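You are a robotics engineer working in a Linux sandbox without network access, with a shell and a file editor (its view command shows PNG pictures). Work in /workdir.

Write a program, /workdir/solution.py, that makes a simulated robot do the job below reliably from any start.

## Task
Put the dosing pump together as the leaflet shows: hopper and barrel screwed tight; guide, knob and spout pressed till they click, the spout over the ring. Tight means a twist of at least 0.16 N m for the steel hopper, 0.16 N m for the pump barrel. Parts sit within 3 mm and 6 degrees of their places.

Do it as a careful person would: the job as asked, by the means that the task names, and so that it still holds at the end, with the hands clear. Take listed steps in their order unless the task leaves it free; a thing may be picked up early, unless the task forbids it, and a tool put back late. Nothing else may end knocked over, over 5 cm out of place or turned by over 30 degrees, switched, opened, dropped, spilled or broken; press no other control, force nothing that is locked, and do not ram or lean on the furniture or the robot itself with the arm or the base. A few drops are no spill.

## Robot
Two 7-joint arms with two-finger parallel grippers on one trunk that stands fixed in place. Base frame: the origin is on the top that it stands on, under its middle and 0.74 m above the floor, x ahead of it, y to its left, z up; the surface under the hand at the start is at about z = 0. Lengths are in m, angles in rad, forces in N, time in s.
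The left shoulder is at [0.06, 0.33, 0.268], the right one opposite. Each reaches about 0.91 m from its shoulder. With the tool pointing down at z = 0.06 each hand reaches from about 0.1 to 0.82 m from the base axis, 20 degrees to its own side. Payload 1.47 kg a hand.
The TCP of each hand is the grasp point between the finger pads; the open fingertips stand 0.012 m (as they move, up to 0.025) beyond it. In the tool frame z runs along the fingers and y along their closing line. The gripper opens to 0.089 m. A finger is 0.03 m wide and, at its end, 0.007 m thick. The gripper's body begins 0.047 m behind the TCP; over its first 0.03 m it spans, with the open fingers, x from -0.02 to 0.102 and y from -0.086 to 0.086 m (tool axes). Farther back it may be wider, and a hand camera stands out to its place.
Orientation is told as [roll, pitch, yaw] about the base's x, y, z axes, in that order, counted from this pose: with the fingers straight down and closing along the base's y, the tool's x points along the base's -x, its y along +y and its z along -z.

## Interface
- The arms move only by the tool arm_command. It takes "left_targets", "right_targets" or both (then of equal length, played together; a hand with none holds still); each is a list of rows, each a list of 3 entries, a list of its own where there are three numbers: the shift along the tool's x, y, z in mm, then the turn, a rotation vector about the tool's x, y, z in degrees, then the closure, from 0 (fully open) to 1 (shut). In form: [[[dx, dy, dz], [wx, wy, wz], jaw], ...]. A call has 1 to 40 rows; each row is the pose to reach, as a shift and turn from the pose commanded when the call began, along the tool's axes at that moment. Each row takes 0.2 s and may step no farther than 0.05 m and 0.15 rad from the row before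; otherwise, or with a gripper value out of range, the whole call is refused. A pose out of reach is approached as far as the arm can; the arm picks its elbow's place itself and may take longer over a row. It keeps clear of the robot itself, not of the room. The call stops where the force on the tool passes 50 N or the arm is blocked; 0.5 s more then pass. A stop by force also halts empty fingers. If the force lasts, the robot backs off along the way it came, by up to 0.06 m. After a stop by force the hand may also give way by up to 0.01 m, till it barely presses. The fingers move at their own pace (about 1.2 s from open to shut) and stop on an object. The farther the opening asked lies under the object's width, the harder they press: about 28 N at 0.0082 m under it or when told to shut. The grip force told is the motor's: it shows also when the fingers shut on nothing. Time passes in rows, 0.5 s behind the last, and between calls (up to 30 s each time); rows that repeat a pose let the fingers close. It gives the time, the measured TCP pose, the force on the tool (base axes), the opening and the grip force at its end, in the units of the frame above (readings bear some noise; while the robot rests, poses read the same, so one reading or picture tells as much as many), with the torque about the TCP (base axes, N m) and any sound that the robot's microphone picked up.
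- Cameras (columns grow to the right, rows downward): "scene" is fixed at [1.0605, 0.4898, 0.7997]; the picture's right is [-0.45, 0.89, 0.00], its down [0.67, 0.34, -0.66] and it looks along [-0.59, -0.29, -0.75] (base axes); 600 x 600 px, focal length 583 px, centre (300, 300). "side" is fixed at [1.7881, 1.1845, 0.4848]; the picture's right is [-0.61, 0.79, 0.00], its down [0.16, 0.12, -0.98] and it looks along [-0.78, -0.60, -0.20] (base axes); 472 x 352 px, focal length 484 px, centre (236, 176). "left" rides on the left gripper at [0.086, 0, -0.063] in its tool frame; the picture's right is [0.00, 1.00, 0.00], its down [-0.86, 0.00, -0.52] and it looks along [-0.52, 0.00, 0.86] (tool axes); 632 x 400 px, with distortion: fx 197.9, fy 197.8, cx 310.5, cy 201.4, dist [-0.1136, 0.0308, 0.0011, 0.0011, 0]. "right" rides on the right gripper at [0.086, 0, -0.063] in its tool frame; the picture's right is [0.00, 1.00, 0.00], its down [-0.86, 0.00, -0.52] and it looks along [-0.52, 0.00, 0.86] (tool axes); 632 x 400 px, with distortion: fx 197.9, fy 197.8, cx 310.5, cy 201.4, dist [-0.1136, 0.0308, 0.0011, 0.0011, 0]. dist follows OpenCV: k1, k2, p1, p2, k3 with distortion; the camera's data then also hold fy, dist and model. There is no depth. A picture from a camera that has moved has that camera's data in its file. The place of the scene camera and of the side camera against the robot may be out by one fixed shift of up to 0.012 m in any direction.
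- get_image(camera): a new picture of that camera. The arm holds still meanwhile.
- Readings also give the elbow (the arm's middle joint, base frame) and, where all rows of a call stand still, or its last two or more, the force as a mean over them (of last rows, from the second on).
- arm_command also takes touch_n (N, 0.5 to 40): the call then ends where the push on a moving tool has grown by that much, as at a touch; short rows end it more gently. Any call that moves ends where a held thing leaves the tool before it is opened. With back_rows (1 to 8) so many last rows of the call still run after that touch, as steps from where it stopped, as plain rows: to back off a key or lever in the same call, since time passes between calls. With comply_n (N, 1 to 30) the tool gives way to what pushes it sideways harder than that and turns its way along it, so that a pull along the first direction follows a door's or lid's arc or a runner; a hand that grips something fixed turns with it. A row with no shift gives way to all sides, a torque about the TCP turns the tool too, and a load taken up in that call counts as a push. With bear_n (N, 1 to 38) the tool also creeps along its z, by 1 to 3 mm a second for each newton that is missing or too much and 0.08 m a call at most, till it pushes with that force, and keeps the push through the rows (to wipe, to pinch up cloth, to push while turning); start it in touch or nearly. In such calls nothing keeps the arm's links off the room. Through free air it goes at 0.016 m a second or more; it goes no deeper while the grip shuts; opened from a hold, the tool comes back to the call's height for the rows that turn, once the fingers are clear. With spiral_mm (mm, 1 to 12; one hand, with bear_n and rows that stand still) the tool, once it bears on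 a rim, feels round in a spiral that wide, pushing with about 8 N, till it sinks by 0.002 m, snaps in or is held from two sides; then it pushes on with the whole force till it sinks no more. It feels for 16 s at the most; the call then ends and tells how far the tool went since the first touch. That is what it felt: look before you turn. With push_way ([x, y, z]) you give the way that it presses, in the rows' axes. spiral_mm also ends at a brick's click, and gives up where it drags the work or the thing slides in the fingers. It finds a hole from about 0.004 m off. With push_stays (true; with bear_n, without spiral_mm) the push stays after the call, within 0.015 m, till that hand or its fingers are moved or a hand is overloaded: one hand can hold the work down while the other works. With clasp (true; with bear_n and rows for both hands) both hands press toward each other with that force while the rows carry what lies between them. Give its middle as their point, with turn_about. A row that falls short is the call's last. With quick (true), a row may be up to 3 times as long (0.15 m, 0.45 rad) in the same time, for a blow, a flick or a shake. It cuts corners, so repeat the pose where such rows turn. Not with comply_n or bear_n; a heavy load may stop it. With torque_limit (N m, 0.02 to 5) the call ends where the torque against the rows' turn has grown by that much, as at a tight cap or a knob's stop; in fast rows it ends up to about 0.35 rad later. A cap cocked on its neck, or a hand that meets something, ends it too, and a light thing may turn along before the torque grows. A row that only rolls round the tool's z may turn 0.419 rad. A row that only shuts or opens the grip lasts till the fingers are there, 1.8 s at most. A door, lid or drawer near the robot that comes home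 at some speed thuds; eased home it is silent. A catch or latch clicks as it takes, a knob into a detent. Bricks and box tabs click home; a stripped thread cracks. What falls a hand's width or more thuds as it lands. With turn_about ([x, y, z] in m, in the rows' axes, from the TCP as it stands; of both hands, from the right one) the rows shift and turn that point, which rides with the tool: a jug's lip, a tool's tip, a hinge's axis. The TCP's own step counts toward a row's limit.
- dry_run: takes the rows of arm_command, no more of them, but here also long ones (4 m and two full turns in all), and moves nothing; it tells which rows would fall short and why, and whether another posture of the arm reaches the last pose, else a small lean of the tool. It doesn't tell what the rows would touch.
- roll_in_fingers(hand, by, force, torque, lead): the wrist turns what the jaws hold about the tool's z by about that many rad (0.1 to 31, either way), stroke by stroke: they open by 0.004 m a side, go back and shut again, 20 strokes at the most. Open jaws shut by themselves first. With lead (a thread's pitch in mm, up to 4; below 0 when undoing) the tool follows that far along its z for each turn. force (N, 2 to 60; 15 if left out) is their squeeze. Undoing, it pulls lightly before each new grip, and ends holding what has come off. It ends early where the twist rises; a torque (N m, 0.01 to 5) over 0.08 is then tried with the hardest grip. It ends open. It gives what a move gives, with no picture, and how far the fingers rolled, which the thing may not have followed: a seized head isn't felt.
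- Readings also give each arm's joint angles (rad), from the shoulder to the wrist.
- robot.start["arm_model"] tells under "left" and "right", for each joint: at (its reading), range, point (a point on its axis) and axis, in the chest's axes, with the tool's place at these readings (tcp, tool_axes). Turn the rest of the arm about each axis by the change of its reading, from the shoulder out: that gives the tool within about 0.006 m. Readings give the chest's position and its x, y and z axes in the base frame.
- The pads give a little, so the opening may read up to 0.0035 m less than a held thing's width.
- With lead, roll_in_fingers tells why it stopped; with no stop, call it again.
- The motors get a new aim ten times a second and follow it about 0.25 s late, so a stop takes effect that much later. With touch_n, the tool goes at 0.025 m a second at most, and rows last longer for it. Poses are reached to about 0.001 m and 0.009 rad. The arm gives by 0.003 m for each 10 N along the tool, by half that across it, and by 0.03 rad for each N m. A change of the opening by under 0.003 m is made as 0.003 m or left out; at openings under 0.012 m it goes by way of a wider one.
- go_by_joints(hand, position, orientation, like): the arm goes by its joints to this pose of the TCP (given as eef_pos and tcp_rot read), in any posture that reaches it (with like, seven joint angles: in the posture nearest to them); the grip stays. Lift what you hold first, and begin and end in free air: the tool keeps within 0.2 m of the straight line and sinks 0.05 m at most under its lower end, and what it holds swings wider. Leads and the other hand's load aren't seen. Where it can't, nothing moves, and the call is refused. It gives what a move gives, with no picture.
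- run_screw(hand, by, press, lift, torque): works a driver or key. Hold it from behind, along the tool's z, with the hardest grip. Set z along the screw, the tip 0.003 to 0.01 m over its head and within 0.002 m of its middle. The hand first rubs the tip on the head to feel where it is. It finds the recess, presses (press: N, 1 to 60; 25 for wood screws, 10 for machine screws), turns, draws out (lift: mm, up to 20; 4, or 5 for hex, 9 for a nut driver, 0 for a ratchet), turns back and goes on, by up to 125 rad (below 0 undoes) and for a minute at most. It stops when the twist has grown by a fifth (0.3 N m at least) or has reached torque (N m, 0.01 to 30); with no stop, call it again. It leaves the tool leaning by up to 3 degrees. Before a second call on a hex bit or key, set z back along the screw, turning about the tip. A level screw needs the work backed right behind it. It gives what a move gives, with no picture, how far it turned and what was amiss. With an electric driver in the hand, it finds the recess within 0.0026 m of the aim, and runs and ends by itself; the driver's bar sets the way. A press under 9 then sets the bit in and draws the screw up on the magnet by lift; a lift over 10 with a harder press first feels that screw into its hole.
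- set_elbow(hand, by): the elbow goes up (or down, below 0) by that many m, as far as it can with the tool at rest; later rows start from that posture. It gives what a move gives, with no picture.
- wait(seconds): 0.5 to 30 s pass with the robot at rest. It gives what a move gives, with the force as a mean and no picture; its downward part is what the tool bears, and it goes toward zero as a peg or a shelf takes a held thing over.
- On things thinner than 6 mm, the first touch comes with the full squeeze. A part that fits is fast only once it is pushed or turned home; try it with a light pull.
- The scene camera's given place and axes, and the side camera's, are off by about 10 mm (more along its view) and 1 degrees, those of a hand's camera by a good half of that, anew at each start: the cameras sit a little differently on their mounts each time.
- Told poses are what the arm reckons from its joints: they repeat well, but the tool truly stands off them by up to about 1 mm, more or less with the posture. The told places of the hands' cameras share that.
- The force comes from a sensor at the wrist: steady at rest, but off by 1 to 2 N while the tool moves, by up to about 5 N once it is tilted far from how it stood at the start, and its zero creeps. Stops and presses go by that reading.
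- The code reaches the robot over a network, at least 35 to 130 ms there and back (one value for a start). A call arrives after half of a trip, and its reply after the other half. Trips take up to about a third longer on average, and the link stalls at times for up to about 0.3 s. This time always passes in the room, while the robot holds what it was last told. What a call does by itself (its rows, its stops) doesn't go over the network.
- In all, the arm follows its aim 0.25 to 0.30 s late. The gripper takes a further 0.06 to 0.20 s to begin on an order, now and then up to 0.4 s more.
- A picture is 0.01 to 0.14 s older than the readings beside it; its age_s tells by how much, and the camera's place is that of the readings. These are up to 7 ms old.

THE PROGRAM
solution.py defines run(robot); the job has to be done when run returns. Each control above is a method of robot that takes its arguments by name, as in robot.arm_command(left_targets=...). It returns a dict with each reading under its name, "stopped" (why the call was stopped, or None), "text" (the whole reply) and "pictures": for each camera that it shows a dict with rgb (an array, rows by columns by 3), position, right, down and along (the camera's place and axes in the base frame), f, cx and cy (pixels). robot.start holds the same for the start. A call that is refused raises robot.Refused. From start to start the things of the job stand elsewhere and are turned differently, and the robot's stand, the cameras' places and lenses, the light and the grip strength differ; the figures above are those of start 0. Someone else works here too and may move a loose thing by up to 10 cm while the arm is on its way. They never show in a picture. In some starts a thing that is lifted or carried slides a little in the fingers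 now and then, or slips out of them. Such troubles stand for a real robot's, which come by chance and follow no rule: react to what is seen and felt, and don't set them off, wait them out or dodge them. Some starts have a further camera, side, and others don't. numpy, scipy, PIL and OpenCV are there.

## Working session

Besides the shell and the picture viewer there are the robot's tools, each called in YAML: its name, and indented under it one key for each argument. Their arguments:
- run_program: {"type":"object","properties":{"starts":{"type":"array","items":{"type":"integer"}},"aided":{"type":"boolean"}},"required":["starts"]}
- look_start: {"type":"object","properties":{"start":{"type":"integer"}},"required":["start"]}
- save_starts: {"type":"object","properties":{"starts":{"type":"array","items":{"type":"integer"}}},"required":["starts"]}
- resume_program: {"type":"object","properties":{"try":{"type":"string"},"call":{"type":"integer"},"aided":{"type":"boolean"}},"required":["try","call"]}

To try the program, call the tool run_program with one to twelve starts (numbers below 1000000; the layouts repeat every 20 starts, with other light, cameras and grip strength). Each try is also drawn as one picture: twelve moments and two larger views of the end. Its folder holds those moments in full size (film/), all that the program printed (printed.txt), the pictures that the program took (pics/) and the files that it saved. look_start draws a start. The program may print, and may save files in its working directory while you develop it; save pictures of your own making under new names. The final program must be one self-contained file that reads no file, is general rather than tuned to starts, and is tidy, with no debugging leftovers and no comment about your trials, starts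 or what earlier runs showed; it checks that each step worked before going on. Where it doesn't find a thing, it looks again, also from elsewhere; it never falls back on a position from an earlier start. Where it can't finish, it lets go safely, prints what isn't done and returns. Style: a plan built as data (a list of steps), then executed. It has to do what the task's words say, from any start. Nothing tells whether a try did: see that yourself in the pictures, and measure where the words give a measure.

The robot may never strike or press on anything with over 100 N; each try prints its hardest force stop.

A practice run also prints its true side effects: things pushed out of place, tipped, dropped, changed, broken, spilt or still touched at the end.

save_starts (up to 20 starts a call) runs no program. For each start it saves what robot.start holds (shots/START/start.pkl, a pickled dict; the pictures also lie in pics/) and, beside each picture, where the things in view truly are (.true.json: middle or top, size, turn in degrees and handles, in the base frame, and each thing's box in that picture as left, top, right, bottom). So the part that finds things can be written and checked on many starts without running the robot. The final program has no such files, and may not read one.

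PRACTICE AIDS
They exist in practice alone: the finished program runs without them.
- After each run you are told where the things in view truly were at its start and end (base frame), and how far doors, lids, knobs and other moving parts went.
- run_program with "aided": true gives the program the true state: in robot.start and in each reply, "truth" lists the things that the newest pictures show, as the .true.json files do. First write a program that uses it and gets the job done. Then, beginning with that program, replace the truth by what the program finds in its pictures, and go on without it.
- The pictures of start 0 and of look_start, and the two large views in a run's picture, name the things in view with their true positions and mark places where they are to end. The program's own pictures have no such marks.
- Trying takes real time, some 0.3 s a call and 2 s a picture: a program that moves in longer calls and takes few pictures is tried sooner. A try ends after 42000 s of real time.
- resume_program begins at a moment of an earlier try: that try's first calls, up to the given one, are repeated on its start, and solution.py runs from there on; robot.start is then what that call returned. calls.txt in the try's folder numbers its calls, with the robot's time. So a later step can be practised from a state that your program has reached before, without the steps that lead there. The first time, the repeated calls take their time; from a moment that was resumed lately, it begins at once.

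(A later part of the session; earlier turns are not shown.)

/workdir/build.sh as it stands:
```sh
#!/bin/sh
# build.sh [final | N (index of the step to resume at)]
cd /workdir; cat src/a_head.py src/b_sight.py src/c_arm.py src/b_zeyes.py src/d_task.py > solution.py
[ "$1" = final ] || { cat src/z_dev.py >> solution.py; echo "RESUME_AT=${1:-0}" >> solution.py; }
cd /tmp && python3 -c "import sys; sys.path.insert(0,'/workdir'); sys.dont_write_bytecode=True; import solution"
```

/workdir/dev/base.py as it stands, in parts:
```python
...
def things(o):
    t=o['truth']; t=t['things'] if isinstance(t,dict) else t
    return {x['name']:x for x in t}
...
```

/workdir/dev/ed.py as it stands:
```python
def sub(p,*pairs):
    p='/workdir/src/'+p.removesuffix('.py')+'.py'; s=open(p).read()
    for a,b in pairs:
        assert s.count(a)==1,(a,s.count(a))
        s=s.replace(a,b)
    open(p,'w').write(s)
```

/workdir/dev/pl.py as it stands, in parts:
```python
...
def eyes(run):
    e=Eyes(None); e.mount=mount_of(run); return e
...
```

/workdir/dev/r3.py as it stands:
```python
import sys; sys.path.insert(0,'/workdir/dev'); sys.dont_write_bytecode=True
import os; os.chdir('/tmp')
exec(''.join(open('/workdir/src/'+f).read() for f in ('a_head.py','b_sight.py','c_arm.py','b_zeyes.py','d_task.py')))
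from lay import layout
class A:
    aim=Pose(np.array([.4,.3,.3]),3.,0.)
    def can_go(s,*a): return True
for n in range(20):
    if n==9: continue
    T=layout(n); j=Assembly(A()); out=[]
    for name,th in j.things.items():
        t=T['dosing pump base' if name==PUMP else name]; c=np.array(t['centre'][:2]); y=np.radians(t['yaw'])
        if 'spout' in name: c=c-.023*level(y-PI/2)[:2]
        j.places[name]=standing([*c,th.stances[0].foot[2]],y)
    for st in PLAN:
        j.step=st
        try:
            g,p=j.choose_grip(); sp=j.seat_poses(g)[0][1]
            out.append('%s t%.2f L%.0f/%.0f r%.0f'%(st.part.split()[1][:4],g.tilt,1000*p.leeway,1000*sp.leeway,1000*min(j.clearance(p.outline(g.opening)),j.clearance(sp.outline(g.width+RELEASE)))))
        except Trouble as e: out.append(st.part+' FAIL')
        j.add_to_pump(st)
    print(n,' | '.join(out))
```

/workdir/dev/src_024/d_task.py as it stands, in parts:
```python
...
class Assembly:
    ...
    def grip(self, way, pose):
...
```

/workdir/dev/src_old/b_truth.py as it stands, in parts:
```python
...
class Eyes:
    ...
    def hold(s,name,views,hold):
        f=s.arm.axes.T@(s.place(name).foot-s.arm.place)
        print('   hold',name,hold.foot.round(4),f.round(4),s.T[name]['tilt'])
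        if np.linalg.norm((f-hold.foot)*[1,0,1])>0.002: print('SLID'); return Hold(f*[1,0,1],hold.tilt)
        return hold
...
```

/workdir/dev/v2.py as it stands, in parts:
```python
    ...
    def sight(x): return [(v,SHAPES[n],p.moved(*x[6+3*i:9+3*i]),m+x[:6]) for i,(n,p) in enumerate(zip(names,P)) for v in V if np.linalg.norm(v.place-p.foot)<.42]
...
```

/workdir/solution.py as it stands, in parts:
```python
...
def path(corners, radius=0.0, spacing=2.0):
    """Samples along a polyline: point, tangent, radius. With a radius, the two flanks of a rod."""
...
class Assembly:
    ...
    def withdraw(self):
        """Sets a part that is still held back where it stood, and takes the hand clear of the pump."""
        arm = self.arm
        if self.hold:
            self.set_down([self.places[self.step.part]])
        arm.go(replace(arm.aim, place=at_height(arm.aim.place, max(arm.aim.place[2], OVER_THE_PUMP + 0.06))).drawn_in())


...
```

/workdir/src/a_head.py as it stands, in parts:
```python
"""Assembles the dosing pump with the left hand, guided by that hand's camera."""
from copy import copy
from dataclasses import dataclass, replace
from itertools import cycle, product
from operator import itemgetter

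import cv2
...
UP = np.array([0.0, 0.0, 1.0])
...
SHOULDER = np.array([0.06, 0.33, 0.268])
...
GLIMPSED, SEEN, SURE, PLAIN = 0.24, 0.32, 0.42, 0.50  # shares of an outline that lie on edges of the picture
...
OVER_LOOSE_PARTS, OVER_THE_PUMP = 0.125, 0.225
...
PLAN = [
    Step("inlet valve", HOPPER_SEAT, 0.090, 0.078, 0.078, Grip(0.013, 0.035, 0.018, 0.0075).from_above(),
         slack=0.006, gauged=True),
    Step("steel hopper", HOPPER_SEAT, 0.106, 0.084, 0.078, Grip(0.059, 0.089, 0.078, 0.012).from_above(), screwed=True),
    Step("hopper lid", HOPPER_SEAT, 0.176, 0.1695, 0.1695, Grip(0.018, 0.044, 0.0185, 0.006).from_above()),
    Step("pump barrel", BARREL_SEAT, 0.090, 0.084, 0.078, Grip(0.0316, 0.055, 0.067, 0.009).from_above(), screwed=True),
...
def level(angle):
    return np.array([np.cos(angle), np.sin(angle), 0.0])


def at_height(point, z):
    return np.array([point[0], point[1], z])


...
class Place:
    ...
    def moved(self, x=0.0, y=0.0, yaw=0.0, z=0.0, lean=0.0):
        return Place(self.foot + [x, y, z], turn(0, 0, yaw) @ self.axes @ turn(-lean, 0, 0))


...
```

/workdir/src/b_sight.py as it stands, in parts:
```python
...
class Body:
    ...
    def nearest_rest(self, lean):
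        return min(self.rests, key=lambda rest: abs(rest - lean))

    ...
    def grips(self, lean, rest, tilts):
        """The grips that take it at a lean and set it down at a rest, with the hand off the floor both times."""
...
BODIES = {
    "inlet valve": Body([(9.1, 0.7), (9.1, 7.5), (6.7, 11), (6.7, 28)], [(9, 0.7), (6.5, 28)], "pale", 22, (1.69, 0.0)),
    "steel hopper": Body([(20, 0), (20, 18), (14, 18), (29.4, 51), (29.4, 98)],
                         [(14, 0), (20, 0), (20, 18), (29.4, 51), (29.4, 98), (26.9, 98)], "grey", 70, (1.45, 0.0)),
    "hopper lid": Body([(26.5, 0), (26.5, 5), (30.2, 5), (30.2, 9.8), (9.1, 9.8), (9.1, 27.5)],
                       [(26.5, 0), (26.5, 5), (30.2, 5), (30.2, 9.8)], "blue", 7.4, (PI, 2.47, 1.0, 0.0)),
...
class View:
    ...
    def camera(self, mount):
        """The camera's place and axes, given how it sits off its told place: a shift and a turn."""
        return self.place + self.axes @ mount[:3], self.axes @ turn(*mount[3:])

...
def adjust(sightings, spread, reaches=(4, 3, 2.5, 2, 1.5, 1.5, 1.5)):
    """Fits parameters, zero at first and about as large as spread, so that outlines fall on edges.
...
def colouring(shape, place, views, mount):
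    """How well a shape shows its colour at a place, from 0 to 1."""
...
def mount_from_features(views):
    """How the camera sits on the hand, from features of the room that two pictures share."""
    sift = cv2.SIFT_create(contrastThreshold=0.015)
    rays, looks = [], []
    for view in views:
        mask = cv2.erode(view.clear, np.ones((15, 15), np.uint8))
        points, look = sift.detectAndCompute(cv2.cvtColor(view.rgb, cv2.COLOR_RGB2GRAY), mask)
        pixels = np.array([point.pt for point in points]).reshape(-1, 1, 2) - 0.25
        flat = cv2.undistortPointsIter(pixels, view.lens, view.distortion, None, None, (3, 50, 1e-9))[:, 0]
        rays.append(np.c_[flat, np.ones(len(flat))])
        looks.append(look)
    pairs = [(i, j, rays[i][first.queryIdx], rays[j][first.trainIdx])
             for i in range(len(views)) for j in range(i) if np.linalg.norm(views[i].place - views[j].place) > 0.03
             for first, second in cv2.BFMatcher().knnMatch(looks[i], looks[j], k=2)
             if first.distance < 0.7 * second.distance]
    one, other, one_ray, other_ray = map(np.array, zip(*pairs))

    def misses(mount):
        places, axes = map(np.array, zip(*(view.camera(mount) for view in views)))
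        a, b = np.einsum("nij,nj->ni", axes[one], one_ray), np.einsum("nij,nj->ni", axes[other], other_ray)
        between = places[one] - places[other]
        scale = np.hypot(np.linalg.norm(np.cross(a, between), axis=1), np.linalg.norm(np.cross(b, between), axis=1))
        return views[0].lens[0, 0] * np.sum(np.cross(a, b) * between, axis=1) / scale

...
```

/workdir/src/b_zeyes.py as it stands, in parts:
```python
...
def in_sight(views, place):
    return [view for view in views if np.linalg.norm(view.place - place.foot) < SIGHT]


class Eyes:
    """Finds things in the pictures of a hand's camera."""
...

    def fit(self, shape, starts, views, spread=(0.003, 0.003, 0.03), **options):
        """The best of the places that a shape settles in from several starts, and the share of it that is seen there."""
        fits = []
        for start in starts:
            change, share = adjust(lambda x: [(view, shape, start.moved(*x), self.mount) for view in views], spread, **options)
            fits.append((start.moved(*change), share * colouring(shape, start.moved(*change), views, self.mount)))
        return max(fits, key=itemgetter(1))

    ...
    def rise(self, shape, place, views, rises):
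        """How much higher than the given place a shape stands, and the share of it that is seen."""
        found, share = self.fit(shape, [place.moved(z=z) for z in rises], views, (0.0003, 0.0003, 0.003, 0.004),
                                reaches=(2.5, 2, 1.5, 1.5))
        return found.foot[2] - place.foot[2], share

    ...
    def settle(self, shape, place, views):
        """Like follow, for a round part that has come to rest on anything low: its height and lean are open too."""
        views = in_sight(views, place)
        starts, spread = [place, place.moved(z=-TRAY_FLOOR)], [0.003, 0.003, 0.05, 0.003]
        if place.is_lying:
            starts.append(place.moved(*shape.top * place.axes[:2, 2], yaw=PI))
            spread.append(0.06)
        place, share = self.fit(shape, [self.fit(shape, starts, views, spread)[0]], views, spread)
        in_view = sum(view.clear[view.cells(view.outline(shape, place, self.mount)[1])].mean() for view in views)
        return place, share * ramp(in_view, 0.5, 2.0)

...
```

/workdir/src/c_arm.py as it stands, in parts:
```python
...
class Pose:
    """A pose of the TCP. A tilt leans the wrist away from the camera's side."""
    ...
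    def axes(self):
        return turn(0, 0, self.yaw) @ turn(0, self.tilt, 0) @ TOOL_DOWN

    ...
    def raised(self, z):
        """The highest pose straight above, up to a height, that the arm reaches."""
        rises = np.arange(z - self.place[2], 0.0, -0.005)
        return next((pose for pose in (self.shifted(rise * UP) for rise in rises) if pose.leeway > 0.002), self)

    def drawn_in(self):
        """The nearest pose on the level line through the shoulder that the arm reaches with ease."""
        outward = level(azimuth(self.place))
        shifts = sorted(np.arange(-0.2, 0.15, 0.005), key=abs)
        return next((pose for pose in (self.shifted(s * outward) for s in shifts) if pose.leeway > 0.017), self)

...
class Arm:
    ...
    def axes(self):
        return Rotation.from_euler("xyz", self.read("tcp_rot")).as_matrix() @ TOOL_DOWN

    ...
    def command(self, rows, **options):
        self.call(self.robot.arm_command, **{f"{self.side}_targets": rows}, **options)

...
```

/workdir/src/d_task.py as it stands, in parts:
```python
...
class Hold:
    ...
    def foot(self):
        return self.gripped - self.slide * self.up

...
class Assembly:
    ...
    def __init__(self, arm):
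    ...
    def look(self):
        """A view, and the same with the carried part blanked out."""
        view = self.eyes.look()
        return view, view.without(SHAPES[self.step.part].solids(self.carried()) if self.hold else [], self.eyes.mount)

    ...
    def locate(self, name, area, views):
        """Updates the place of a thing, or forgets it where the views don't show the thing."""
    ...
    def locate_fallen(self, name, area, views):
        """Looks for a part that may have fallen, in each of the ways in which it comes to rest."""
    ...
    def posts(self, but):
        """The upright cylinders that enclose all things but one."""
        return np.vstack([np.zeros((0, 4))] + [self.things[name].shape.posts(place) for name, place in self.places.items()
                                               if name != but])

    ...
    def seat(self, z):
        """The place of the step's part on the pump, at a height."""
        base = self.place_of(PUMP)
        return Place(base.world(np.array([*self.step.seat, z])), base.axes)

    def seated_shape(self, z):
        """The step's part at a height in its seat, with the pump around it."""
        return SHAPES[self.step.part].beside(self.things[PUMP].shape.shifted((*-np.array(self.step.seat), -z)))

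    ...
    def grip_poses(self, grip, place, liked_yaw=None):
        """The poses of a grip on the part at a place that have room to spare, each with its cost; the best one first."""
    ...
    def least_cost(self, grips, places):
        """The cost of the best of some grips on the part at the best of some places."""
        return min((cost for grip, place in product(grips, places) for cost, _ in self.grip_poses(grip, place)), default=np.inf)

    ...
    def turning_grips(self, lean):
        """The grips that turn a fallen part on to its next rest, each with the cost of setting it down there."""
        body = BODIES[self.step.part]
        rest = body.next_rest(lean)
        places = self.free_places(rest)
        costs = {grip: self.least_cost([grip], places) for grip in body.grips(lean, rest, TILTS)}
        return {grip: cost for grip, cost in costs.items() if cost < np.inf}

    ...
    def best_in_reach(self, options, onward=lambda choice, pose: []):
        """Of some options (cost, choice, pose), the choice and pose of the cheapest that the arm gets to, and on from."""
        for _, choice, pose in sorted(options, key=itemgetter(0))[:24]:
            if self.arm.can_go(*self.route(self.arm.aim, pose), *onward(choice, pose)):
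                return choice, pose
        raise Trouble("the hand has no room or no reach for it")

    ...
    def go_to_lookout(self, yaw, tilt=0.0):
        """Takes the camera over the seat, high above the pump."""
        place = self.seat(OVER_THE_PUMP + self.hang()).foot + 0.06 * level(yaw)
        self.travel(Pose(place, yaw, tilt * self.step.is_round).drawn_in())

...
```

```bash
cd /workdir; cat > /tmp/e.py <<'E'
import sys; sys.path.insert(0,'/workdir/dev')
from ed import sub
sub('d_task',
("""    def hang(self):
        return max(self.hold.hang""","""    def held_width(self):
        return self.hold.grip.width if self.hold else self.step.width

    def hang(self):
        return max(self.hold.hang"""),
("        if self.arm.width < self.step.width / 2:\n","        if self.arm.width < self.held_width() / 2:\n"),
("max(arm.width, self.step.width if self.hold else 0.0)","max(arm.width, self.held_width() if self.hold else 0.0)"),
("        if self.hold and arm.width > step.width / 2:\n","        if self.hold and arm.width > self.held_width() / 2:\n"),
("""        job and job.withdraw()
""","""        if job:
            job.withdraw()
"""))
E
python3 /tmp/e.py && ./build.sh final; awk 'length>120{print FILENAME":"FNR": "length}' src/[a-d]_*.py | wc -l; awk 'length>130{print FILENAME":"FNR": "length}' src/[a-d]_*.py; python3 -m pyflakes solution.py 2>&1 | head; python3 -m pycodestyle --version; grep -n -B3 -A1 -E "^(# Shapes|def azimuth|class Thing|class Hold)" solution.py | cut -c1-100; sed -n '/^class Assembly/,/# Choosing poses/p' solution.py
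```

```text
22
src/b_sight.py:235: 131
python3.13: No module named pyflakes
184-    return Place(np.array(foot, float), np.eye(3)).moved(yaw=yaw, lean=lean)
185-
186-
187:# Shapes: the lines along which a picture of a thing shows edges. Their measures are in mm.
188-
--
583-    return mount
584-
585-
586:def azimuth(point):
587-    return np.arctan2(point[1] - SHOULDER[1], point[0] - SHOULDER[0])
--
811-
812-
813-@dataclass(frozen=True)
814:class Thing:
815-    """A shape and the ways in which it may stand. One that isn't round is found by a round mark
--
898-
899-
900-@dataclass(frozen=True)
901:class Hold:
902-    """How a part sits in the fingers."""
class Assembly:
    """Carries out the steps of the plan."""

    def __init__(self, arm):
        self.arm, self.eyes = arm, Eyes(arm)
        self.things = {name: Thing(shape, [standing(TRAY_FLOOR * UP)]) for name, shape in LOOSE_SHAPES.items()}
        self.things["filling spout"] = Thing(LOOSE_SHAPES["filling spout"], [standing(SPOUT_HOLDER * UP)], COLLAR)
        self.things[PUMP] = Thing(BASE, [standing(np.zeros(3))], BOSS, (*BARREL_SEAT, 0.0))
        self.places = {}
        self.first_places, self.first_views = {}, []
        self.surveys = 0
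        self.sags = cycle(SAGS)
        self.step = None
        self.hold = None      # of the step's part, while it is carried
        self.seated = False   # whether that part is in its seat
        self.felt = False     # ... was felt going in there
        self.fixed = False    # ... and is screwed tight or clicked home
        self.bad_yaws = []    # yaws at which the hand did not get hold of it

    # Where things are

    def look(self):
        """A view, and the same with the carried part blanked out."""
        view = self.eyes.look()
        return view, view.without(SHAPES[self.step.part].solids(self.carried()) if self.hold else [], self.eyes.mount)

    def survey(self, area=WORK_AREA):
        """Looks over the work area, each time from other sides, and finds whatever is not in the hand."""
        self.straighten_wrist()
        views = []
        for x, y, z, swivel, tilt in VIEWPOINTS:
            place = np.array([x, y, max(z, self.things[PUMP].shape.top + self.hang() + 0.02)])
            pose = Pose(place, easy_yaw(place) + swivel * (-1) ** self.surveys, tilt).drawn_in()
            self.arm.must_go(*([pose] if views else self.route(self.arm.aim, pose)))
            views.append(self.look()[1])
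        if not self.surveys:
            self.get_bearings(views)
        for name in self.things:
            if name != self.step.part or not self.surveys:
                self.locate(name, WORK_AREA, views)
        if self.surveys and not self.hold and not self.seated:
            self.locate_lost(self.step.part, area, views)
        self.surveys += 1

    def get_bearings(self, views):
        """Finds the camera's mount and all things together."""
        self.eyes.mount = mount_from_features(views)
        for _ in range(2):
            self.places = {name: self.eyes.find(thing, WORK_AREA, views)[0] for name, thing in self.things.items()}
            self.eyes.calibrate([(thing.shape, self.places[name]) for name, thing in self.things.items()], views)
        self.first_places, self.first_views = dict(self.places), views

    def locate(self, name, area, views):
        """Updates the place of a thing, or forgets it where the views don't show the thing."""
        thing = self.things[name]
        place, share = self.eyes.follow(thing.shape, self.places.pop(name), views) if name in self.places else (None, 0)
        if share < SURE:
            elsewhere, share_there = self.eyes.find(thing, area, views, self.posts(but=name))
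            if share_there > max(share + 0.05, SEEN if len(views) > 1 else PLAIN):
                place, share = elsewhere, share_there
        if share > GLIMPSED:
            self.places[name] = place

    def locate_lost(self, name, area, views):
        """Looks for the step's part in its seat first, then wherever else it may have got to."""
        if PUMP in self.places:
            seat = self.seat(self.step.loose)
            self.seated = self.eyes.rise(self.seated_shape(self.step.loose), seat, in_sight(views, seat), (0.0,))[1] > SEEN
        if not self.seated:
            (self.locate_fallen if name in BODIES else self.locate)(name, area, views)

    def locate_fallen(self, name, area, views):
        """Looks for a part that may have fallen, in each of the ways in which it comes to rest."""
        body, posts = BODIES[name], self.posts(but=name)
        guises = [(Thing(SHAPES[name], body.stances(0.0, 1)), 1.0)]
        for lean in body.rests[:-1]:  # upside down it has the same outline, and the hollow of its foot shows faintly
            count, odds = (1, 1.12) if lean == PI else (int(24 + 500 * body.shape.top), 1.0)
            guises.append((Thing(body.shape, body.stances(lean, count)), odds))
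        best = SEEN
        self.places.pop(name, None)
        for thing, odds in guises:
            place, share = self.eyes.find(thing, area, views, posts[posts[:, 2] > 0.015], self.settle)
            if share * odds > best:
                best, self.things[name], self.places[name] = share * odds, thing, place

    def settle(self, shape, place, views):
        """Like Eyes.settle; edges that were there before the work began count less for a lying part."""
        place, share = self.eyes.settle(shape, place, views)
        if place.is_lying:
            share -= 0.5 * self.eyes.fit(shape, [place], in_sight(self.first_views, place))[1]
        return place, share

    def posts(self, but):
        """The upright cylinders that enclose all things but one."""
        return np.vstack([np.zeros((0, 4))] + [self.things[name].shape.posts(place) for name, place in self.places.items()
                                               if name != but])

    def place_of(self, name):
        if name not in self.places:
            self.survey()
        if name not in self.places:
            raise Trouble(f"the {name} is nowhere to be seen")
        return self.places[name]

    def spot(self, name, views):
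        """Updates the place of a thing from near; tells how far that is from where it was thought to be."""
        before = self.places[name]
        self.locate(name, before.surroundings, views[-1:])
        if name not in self.places:
            raise Trouble(f"the {name} is not where it was")
        if len(views) > 1 and np.linalg.norm(self.places[name].foot - before.foot) < 0.004:
            self.places[name] = self.eyes.follow(self.things[name].shape, before, views)[0]
        after = self.places[name]
        return np.linalg.norm(after.foot - before.foot) + 0.05 * np.linalg.norm(after.axes - before.axes)

    def seat(self, z):
        """The place of the step's part on the pump, at a height."""
        base = self.place_of(PUMP)
        return Place(base.world(np.array([*self.step.seat, z])), base.axes)

    def seated_shape(self, z):
        """The step's part at a height in its seat, with the pump around it."""
        return SHAPES[self.step.part].beside(self.things[PUMP].shape.shifted((*-np.array(self.step.seat), -z)))

    def carried(self):
        """The place of the part in the hand."""
        arm, grip = self.arm, self.hold.grip
        return Place(arm.place + arm.axes @ self.hold.foot, arm.axes @ Pose(UP, grip.facing or 0.0, grip.tilt).axes.T)

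    def held_width(self):
        return self.hold.grip.width if self.hold else self.step.width

    def hang(self):
        return max(self.hold.hang, FINGER_REACH) if self.hold else FINGER_REACH
    # Choosing poses
python3.13: No module named pycodestyle
```

```bash
cd /workdir; awk 'length>120{print FILENAME":"FNR":"$0}' src/[a-d]_*.py | sed 's/^src\///'
```

```text
b_sight.py:66:        return replace(self, drums=self.drums + other.drums, boxes=self.boxes + other.boxes, glass=self.glass + other.glass)
b_sight.py:112:BOSS = Shape([circle(16.6, 78.8), circle(16.6, 90), circle(13.3, 89.6)], [(16.5, 78, 89.6)], paint="pale", painted=(21, 78))
b_sight.py:152:        drums = [(min(one, other), low, high) for (one, low), (other, high) in zip(self.profile, self.profile[1:]) if high > low]
b_sight.py:235:        rough = cv2.resize(self.edges / (np.abs(edges) + 0.05 ** 2)[..., None], None, fx=0.5, fy=0.5, interpolation=cv2.INTER_AREA)
b_sight.py:254:        flat = flat * (1 + square * (k1 + k2 * square) + 2 * (p2 * flat.real + p1 * flat.imag)) + (p2 + 1j * p1) * square
b_sight.py:259:        return np.clip(pixels.imag + 0.5, 0, rows - 1).astype(int), np.clip(pixels.real + 0.5, 0, columns - 1).astype(int)
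b_zeyes.py:24:        """The best of the places that a shape settles in from several starts, and the share of it that is seen there."""
b_zeyes.py:27:            change, share = adjust(lambda x: [(view, shape, start.moved(*x), self.mount) for view in views], spread, **options)
b_zeyes.py:46:        found, share = self.fit(shape, [place.moved(yaw=yaw) for yaw in np.arange(-0.3, 0.31, 0.1)], views, (0.0005, 0.0005, 0.1))
c_arm.py:214:        self.command([[[0, 0, 0], [0, 0, 0], self.jaw]] * 6, bear_n=force, comply_n=2, push_way=(self.axes.T @ -UP).tolist())
d_task.py:100:            self.seated = self.eyes.rise(self.seated_shape(self.step.loose), seat, in_sight(views, seat), (0.0,))[1] > SEEN
d_task.py:127:        return np.vstack([np.zeros((0, 4))] + [self.things[name].shape.posts(place) for name, place in self.places.items()
d_task.py:178:        """The poses of a grip on the part at a place that have room to spare, each with its cost; the best one first."""
d_task.py:194:        return min((cost for grip, place in product(grips, places) for cost, _ in self.grip_poses(grip, place)), default=np.inf)
d_task.py:197:        """Where the part can be set down at a lean: on the floor of the tray that the valve and the hopper came from."""
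d_task.py:199:        spots = np.linspace(self.first_places["inlet valve"].foot, self.first_places["steel hopper"].foot, 11)[1:8:2, :2]
d_task.py:217:        """Of some options (cost, choice, pose), the choice and pose of the cheapest that the arm gets to, and on from."""
d_task.py:232:            further_costs = dict.fromkeys(body.grips(place.lean, body.nearest_rest(place.lean), (-0.4, 0.0, 0.4, 0.8)), 4.0)
d_task.py:261:            high = SHOULDER + level(azimuth(pose.place)) * np.clip(np.linalg.norm((pose.place - SHOULDER)[:2]), 0.27, 0.66)
d_task.py:263:            return [pose.raised(OVER_LOOSE_PARTS + hang), Pose(high, pose.yaw, pose.tilt * self.step.is_round).drawn_in()]
d_task.py:349:        place, pose = self.best_in_reach([(cost + min(5, self.least_cost(next_grips, [place])), place, pose) for place in places
d_task.py:512:        """Sets the fingertips on the part, turns it to face the right way and presses ever harder till it snaps home."""
```

```bash
cd /workdir; cp -r src dev/src_054; python3 dev/r3.py > /tmp/r3.before 2>&1; cat > /tmp/e.py <<'E'
import sys; sys.path.insert(0,'/workdir/dev')
from ed import sub
sub('a_head',
('"""Assembles the dosing pump with the left hand, guided by that hand\'s camera."""',
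'''"""Assembles the dosing pump with the left hand, guided by that hand's camera.

PLAN lists the leaflet's steps. For each one the part is found by fitting its outline to pictures, carried to its
seat, lowered by touch, screwed or pressed where the leaflet says so, and checked by sight. A step that goes wrong
is taken up again from a fresh look.
"""'''))
sub('b_sight',
("        return replace(self, drums=self.drums + other.drums, boxes=self.boxes + other.boxes, glass=self.glass + other.glass)",
 "        return replace(self, drums=self.drums + other.drums, boxes=self.boxes + other.boxes,\n                       glass=self.glass + other.glass)"),
('[(16.5, 78, 89.6)], paint="pale", painted=(21, 78))','[(16.5, 78, 89.6)],\n             paint="pale", painted=(21, 78))'),
("for (one, low), (other, high) in zip(self.profile, self.profile[1:]) if high > low]","for (one, low), (other, high) in pairwise(self.profile) if high > low]"),
("        rough = cv2.resize(self.edges / (np.abs(edges) + 0.05 ** 2)[..., None], None, fx=0.5, fy=0.5, interpolation=cv2.INTER_AREA)\n",
 "        evened = self.edges / (np.abs(edges) + 0.05 ** 2)[..., None]\n        rough = cv2.resize(evened, None, fx=0.5, fy=0.5, interpolation=cv2.INTER_AREA)\n"),
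("        flat = flat * (1 + square * (k1 + k2 * square) + 2 * (p2 * flat.real + p1 * flat.imag)) + (p2 + 1j * p1) * square\n",
 "        stretch = 1 + square * (k1 + k2 * square) + 2 * (p2 * flat.real + p1 * flat.imag)\n        flat = flat * stretch + (p2 + 1j * p1) * square\n"),
("        return np.clip(pixels.imag + 0.5, 0, rows - 1).astype(int), np.clip(pixels.real + 0.5, 0, columns - 1).astype(int)",
 "        return (np.clip(pixels.imag + 0.5, 0, rows - 1).astype(int),\n                np.clip(pixels.real + 0.5, 0, columns - 1).astype(int))"),
("""    rays, looks = [], []
    for view in views:
""","""    rays, looks = {}, {}
    for index, view in enumerate(views):
"""),
("""        pixels = np.array([point.pt for point in points]).reshape(-1, 1, 2) - 0.25
        flat = cv2.undistortPointsIter(pixels, view.lens, view.distortion, None, None, (3, 50, 1e-9))[:, 0]
        rays.append(np.c_[flat, np.ones(len(flat))])
        looks.append(look)
""","""        if len(points) > 1:
            pixels = np.array([point.pt for point in points]).reshape(-1, 1, 2) - 0.25
            flat = cv2.undistortPointsIter(pixels, view.lens, view.distortion, None, None, (3, 50, 1e-9))[:, 0]
            rays[index], looks[index] = np.c_[flat, np.ones(len(flat))], look
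"""),
("             for i in range(len(views)) for j in range(i) if np.linalg","             for j, i in combinations(looks, 2) if np.linalg"),
("    one, other, one_ray,","    if not pairs:\n        return np.zeros(6)\n    one, other, one_ray,"))
sub('a_head',("from itertools import cycle, product","from itertools import combinations, cycle, pairwise, product"))
sub('c_arm',
("def azimuth(point):","# The arm\n\ndef azimuth(point):"),
("        self.command([[[0, 0, 0], [0, 0, 0], self.jaw]] * 6, bear_n=force, comply_n=2, push_way=(self.axes.T @ -UP).tolist())",
 "        down = (self.axes.T @ -UP).tolist()\n        self.command([[[0, 0, 0], [0, 0, 0], self.jaw]] * 6, bear_n=force, comply_n=2, push_way=down)"))
sub('b_zeyes',
("@dataclass(frozen=True)\nclass Thing:","# Finding things\n\n@dataclass(frozen=True)\nclass Thing:"),
("The best of the places that a shape settles in from several starts, and the share of it that is seen there.","The best of the places that a shape settles in from several guesses, and the share of it that is seen."),
("def fit(self, shape, starts, views,","def fit(self, shape, guesses, views,"),
("""        for start in starts:
            change, share = adjust(lambda x: [(view, shape, start.moved(*x), self.mount) for view in views], spread, **options)
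            fits.append((start.moved(*change), share * colouring(shape, start.moved(*change), views, self.mount)))
""","""        for guess in guesses:
            change, share = adjust(lambda x: [(view, shape, guess.moved(*x), self.mount) for view in views],
                                   spread, **options)
            fits.append((guess.moved(*change), share * colouring(shape, guess.moved(*change), views, self.mount)))
"""),
("        found, share = self.fit(shape, [place.moved(yaw=yaw) for yaw in np.arange(-0.3, 0.31, 0.1)], views, (0.0005, 0.0005, 0.1))",
 "        guesses = [place.moved(yaw=yaw) for yaw in np.arange(-0.3, 0.31, 0.1)]\n        found, share = self.fit(shape, guesses, views, (0.0005, 0.0005, 0.1))"),
("        starts, spread = [place","        guesses, spread = [place"),("            starts.append(","            guesses.append("),("[self.fit(shape, starts, views, spread)[0]]","[self.fit(shape, guesses, views, spread)[0]]"))
sub('d_task',
("@dataclass(frozen=True)\nclass Hold:","# The job\n\n@dataclass(frozen=True)\nclass Hold:"),
("""            seat = self.seat(self.step.loose)
            self.seated = self.eyes.rise(self.seated_shape(self.step.loose), seat, in_sight(views, seat), (0.0,))[1] > SEEN
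        if not self.seated:
            (self.locate_fallen if name in BODIES else self.locate)(name, area, views)
""","""            shape, seat = self.seated_shape(self.step.loose), self.seat(self.step.loose)
            self.seated = self.eyes.rise(shape, seat, in_sight(views, seat), (0.0,))[1] > SEEN
        if self.seated:
            return
        if name in BODIES:
            self.locate_fallen(name, area, views)
        else:
            self.locate(name, area, views)
"""),
("""        return np.vstack([np.zeros((0, 4))] + [self.things[name].shape.posts(place) for name, place in self.places.items()
                                               if name != but])
""","""        posts = [self.things[name].shape.posts(place) for name, place in self.places.items() if name != but]
        return np.vstack([np.zeros((0, 4)), *posts])
"""),
("The poses of a grip on the part at a place that have room to spare, each with its cost; the best one first.","The poses with room to spare for a grip on the part at a place, each with its cost; the best one first."),
("        return min((cost for grip, place in product(grips, places) for cost, _ in self.grip_poses(grip, place)), default=np.inf)",
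 "        costs = [cost for grip, place in product(grips, places) for cost, _ in self.grip_poses(grip, place)]\n        return min(costs, default=np.inf)"),
("Where the part can be set down at a lean: on the floor of the tray that the valve and the hopper came from.","Where the part can be set down at a lean, on the floor of the tray that valve and hopper came from."),
("""        spots = np.linspace(self.first_places["inlet valve"].foot, self.first_places["steel hopper"].foot, 11)[1:8:2, :2]
""","""        one, other = (self.first_places[name].foot[:2] for name in ("inlet valve", "steel hopper"))
        spots = [one + (other - one) * part for part in (0.1, 0.3, 0.5, 0.7)]
"""),
("Of some options (cost, choice, pose), the choice and pose of the cheapest that the arm gets to, and on from.","Of options (cost, choice, pose), the choice and pose of the cheapest that the arm gets to, and on from."),
("            further_costs = dict.fromkeys(body.grips(place.lean, body.nearest_rest(place.lean), (-0.4, 0.0, 0.4, 0.8)), 4.0)\n            further_costs |= self.turning_grips(place.lean)\n",
 "            shifting_grips = body.grips(place.lean, body.nearest_rest(place.lean), (-0.4, 0.0, 0.4, 0.8))\n            further_costs = dict.fromkeys(shifting_grips, 4.0) | self.turning_grips(place.lean)\n"),
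("""            high = SHOULDER + level(azimuth(pose.place)) * np.clip(np.linalg.norm((pose.place - SHOULDER)[:2]), 0.27, 0.66)
            high = at_height(high, max(pose.place[2], OVER_THE_PUMP + hang))
            return [pose.raised(OVER_LOOSE_PARTS + hang), Pose(high, pose.yaw, pose.tilt * self.step.is_round).drawn_in()]
""","""            reach = np.clip(np.linalg.norm((pose.place - SHOULDER)[:2]), 0.27, 0.66)
            high = at_height(SHOULDER + reach * level(azimuth(pose.place)), max(pose.place[2], OVER_THE_PUMP + hang))
            tilt = pose.tilt if self.step.is_round else 0.0
            return [pose.raised(OVER_LOOSE_PARTS + hang), Pose(high, pose.yaw, tilt).drawn_in()]
"""),
("Pose(place, yaw, tilt * self.step.is_round).drawn_in()","Pose(place, yaw, tilt if self.step.is_round else 0.0).drawn_in()"),
("""        place, pose = self.best_in_reach([(cost + min(5, self.least_cost(next_grips, [place])), place, pose) for place in places
                                          for cost, pose in self.grip_poses(self.hold.grip, place)])
""","""        place, pose = self.best_in_reach([(cost + min(5, self.least_cost(next_grips, [place])), place, pose)
                                          for place in places for cost, pose in self.grip_poses(self.hold.grip, place)])
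"""),
("Sets the fingertips on the part, turns it to face the right way and presses ever harder till it snaps home.","Sets the fingertips on the part, turns it the right way and presses ever harder till it snaps home."),
("""    def __init__(self, arm):
        self.arm, self.eyes = arm, Eyes(arm)
""","""    def __init__(self, arm):
        self.arm, self.eyes = arm, Eyes(arm)
"""),
("        self.first_places, self.first_views = {}, []\n","        self.first_places, self.first_views = {}, []  # from before the work began\n"))
E
python3 /tmp/e.py && ./build.sh; awk 'length>120{print FILENAME":"FNR":"$0}' src/[a-d]_*.py; python3 dev/r3.py > /tmp/r3.after 2>&1; cmp /tmp/r3.before /tmp/r3.after && tail -3 /tmp/r3.after | cut -c1-200
```

```text
17 valv t0.00 L86/243 r4 | hopp t0.40 L47/163 r47 | lid t0.25 L64/213 r6 | barr t0.00 L21/240 r26 | pist t0.00 L90/234 r5 | guid t0.00 L48/238 r16 | knob t0.00 L33/225 r20 | spou t0.54 L10/97 r4
18 valv t0.00 L107/228 r5 | hopp t0.25 L56/187 r47 | lid t0.00 L26/226 r6 | barr t0.00 L21/217 r26 | pist t0.00 L90/223 r5 | guid t0.00 L48/219 r15 | knob t0.00 L33/233 r19 | spou t0.54 L10/45 r4
19 valv t0.00 L84/238 r4 | hopp t0.25 L27/207 r47 | lid t0.25 L58/218 r6 | barr t0.00 L21/218 r26 | pist t0.00 L90/213 r5 | guid t0.00 L48/217 r16 | knob t0.00 L33/204 r20 | spou t0.54 L10/150 r4
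```

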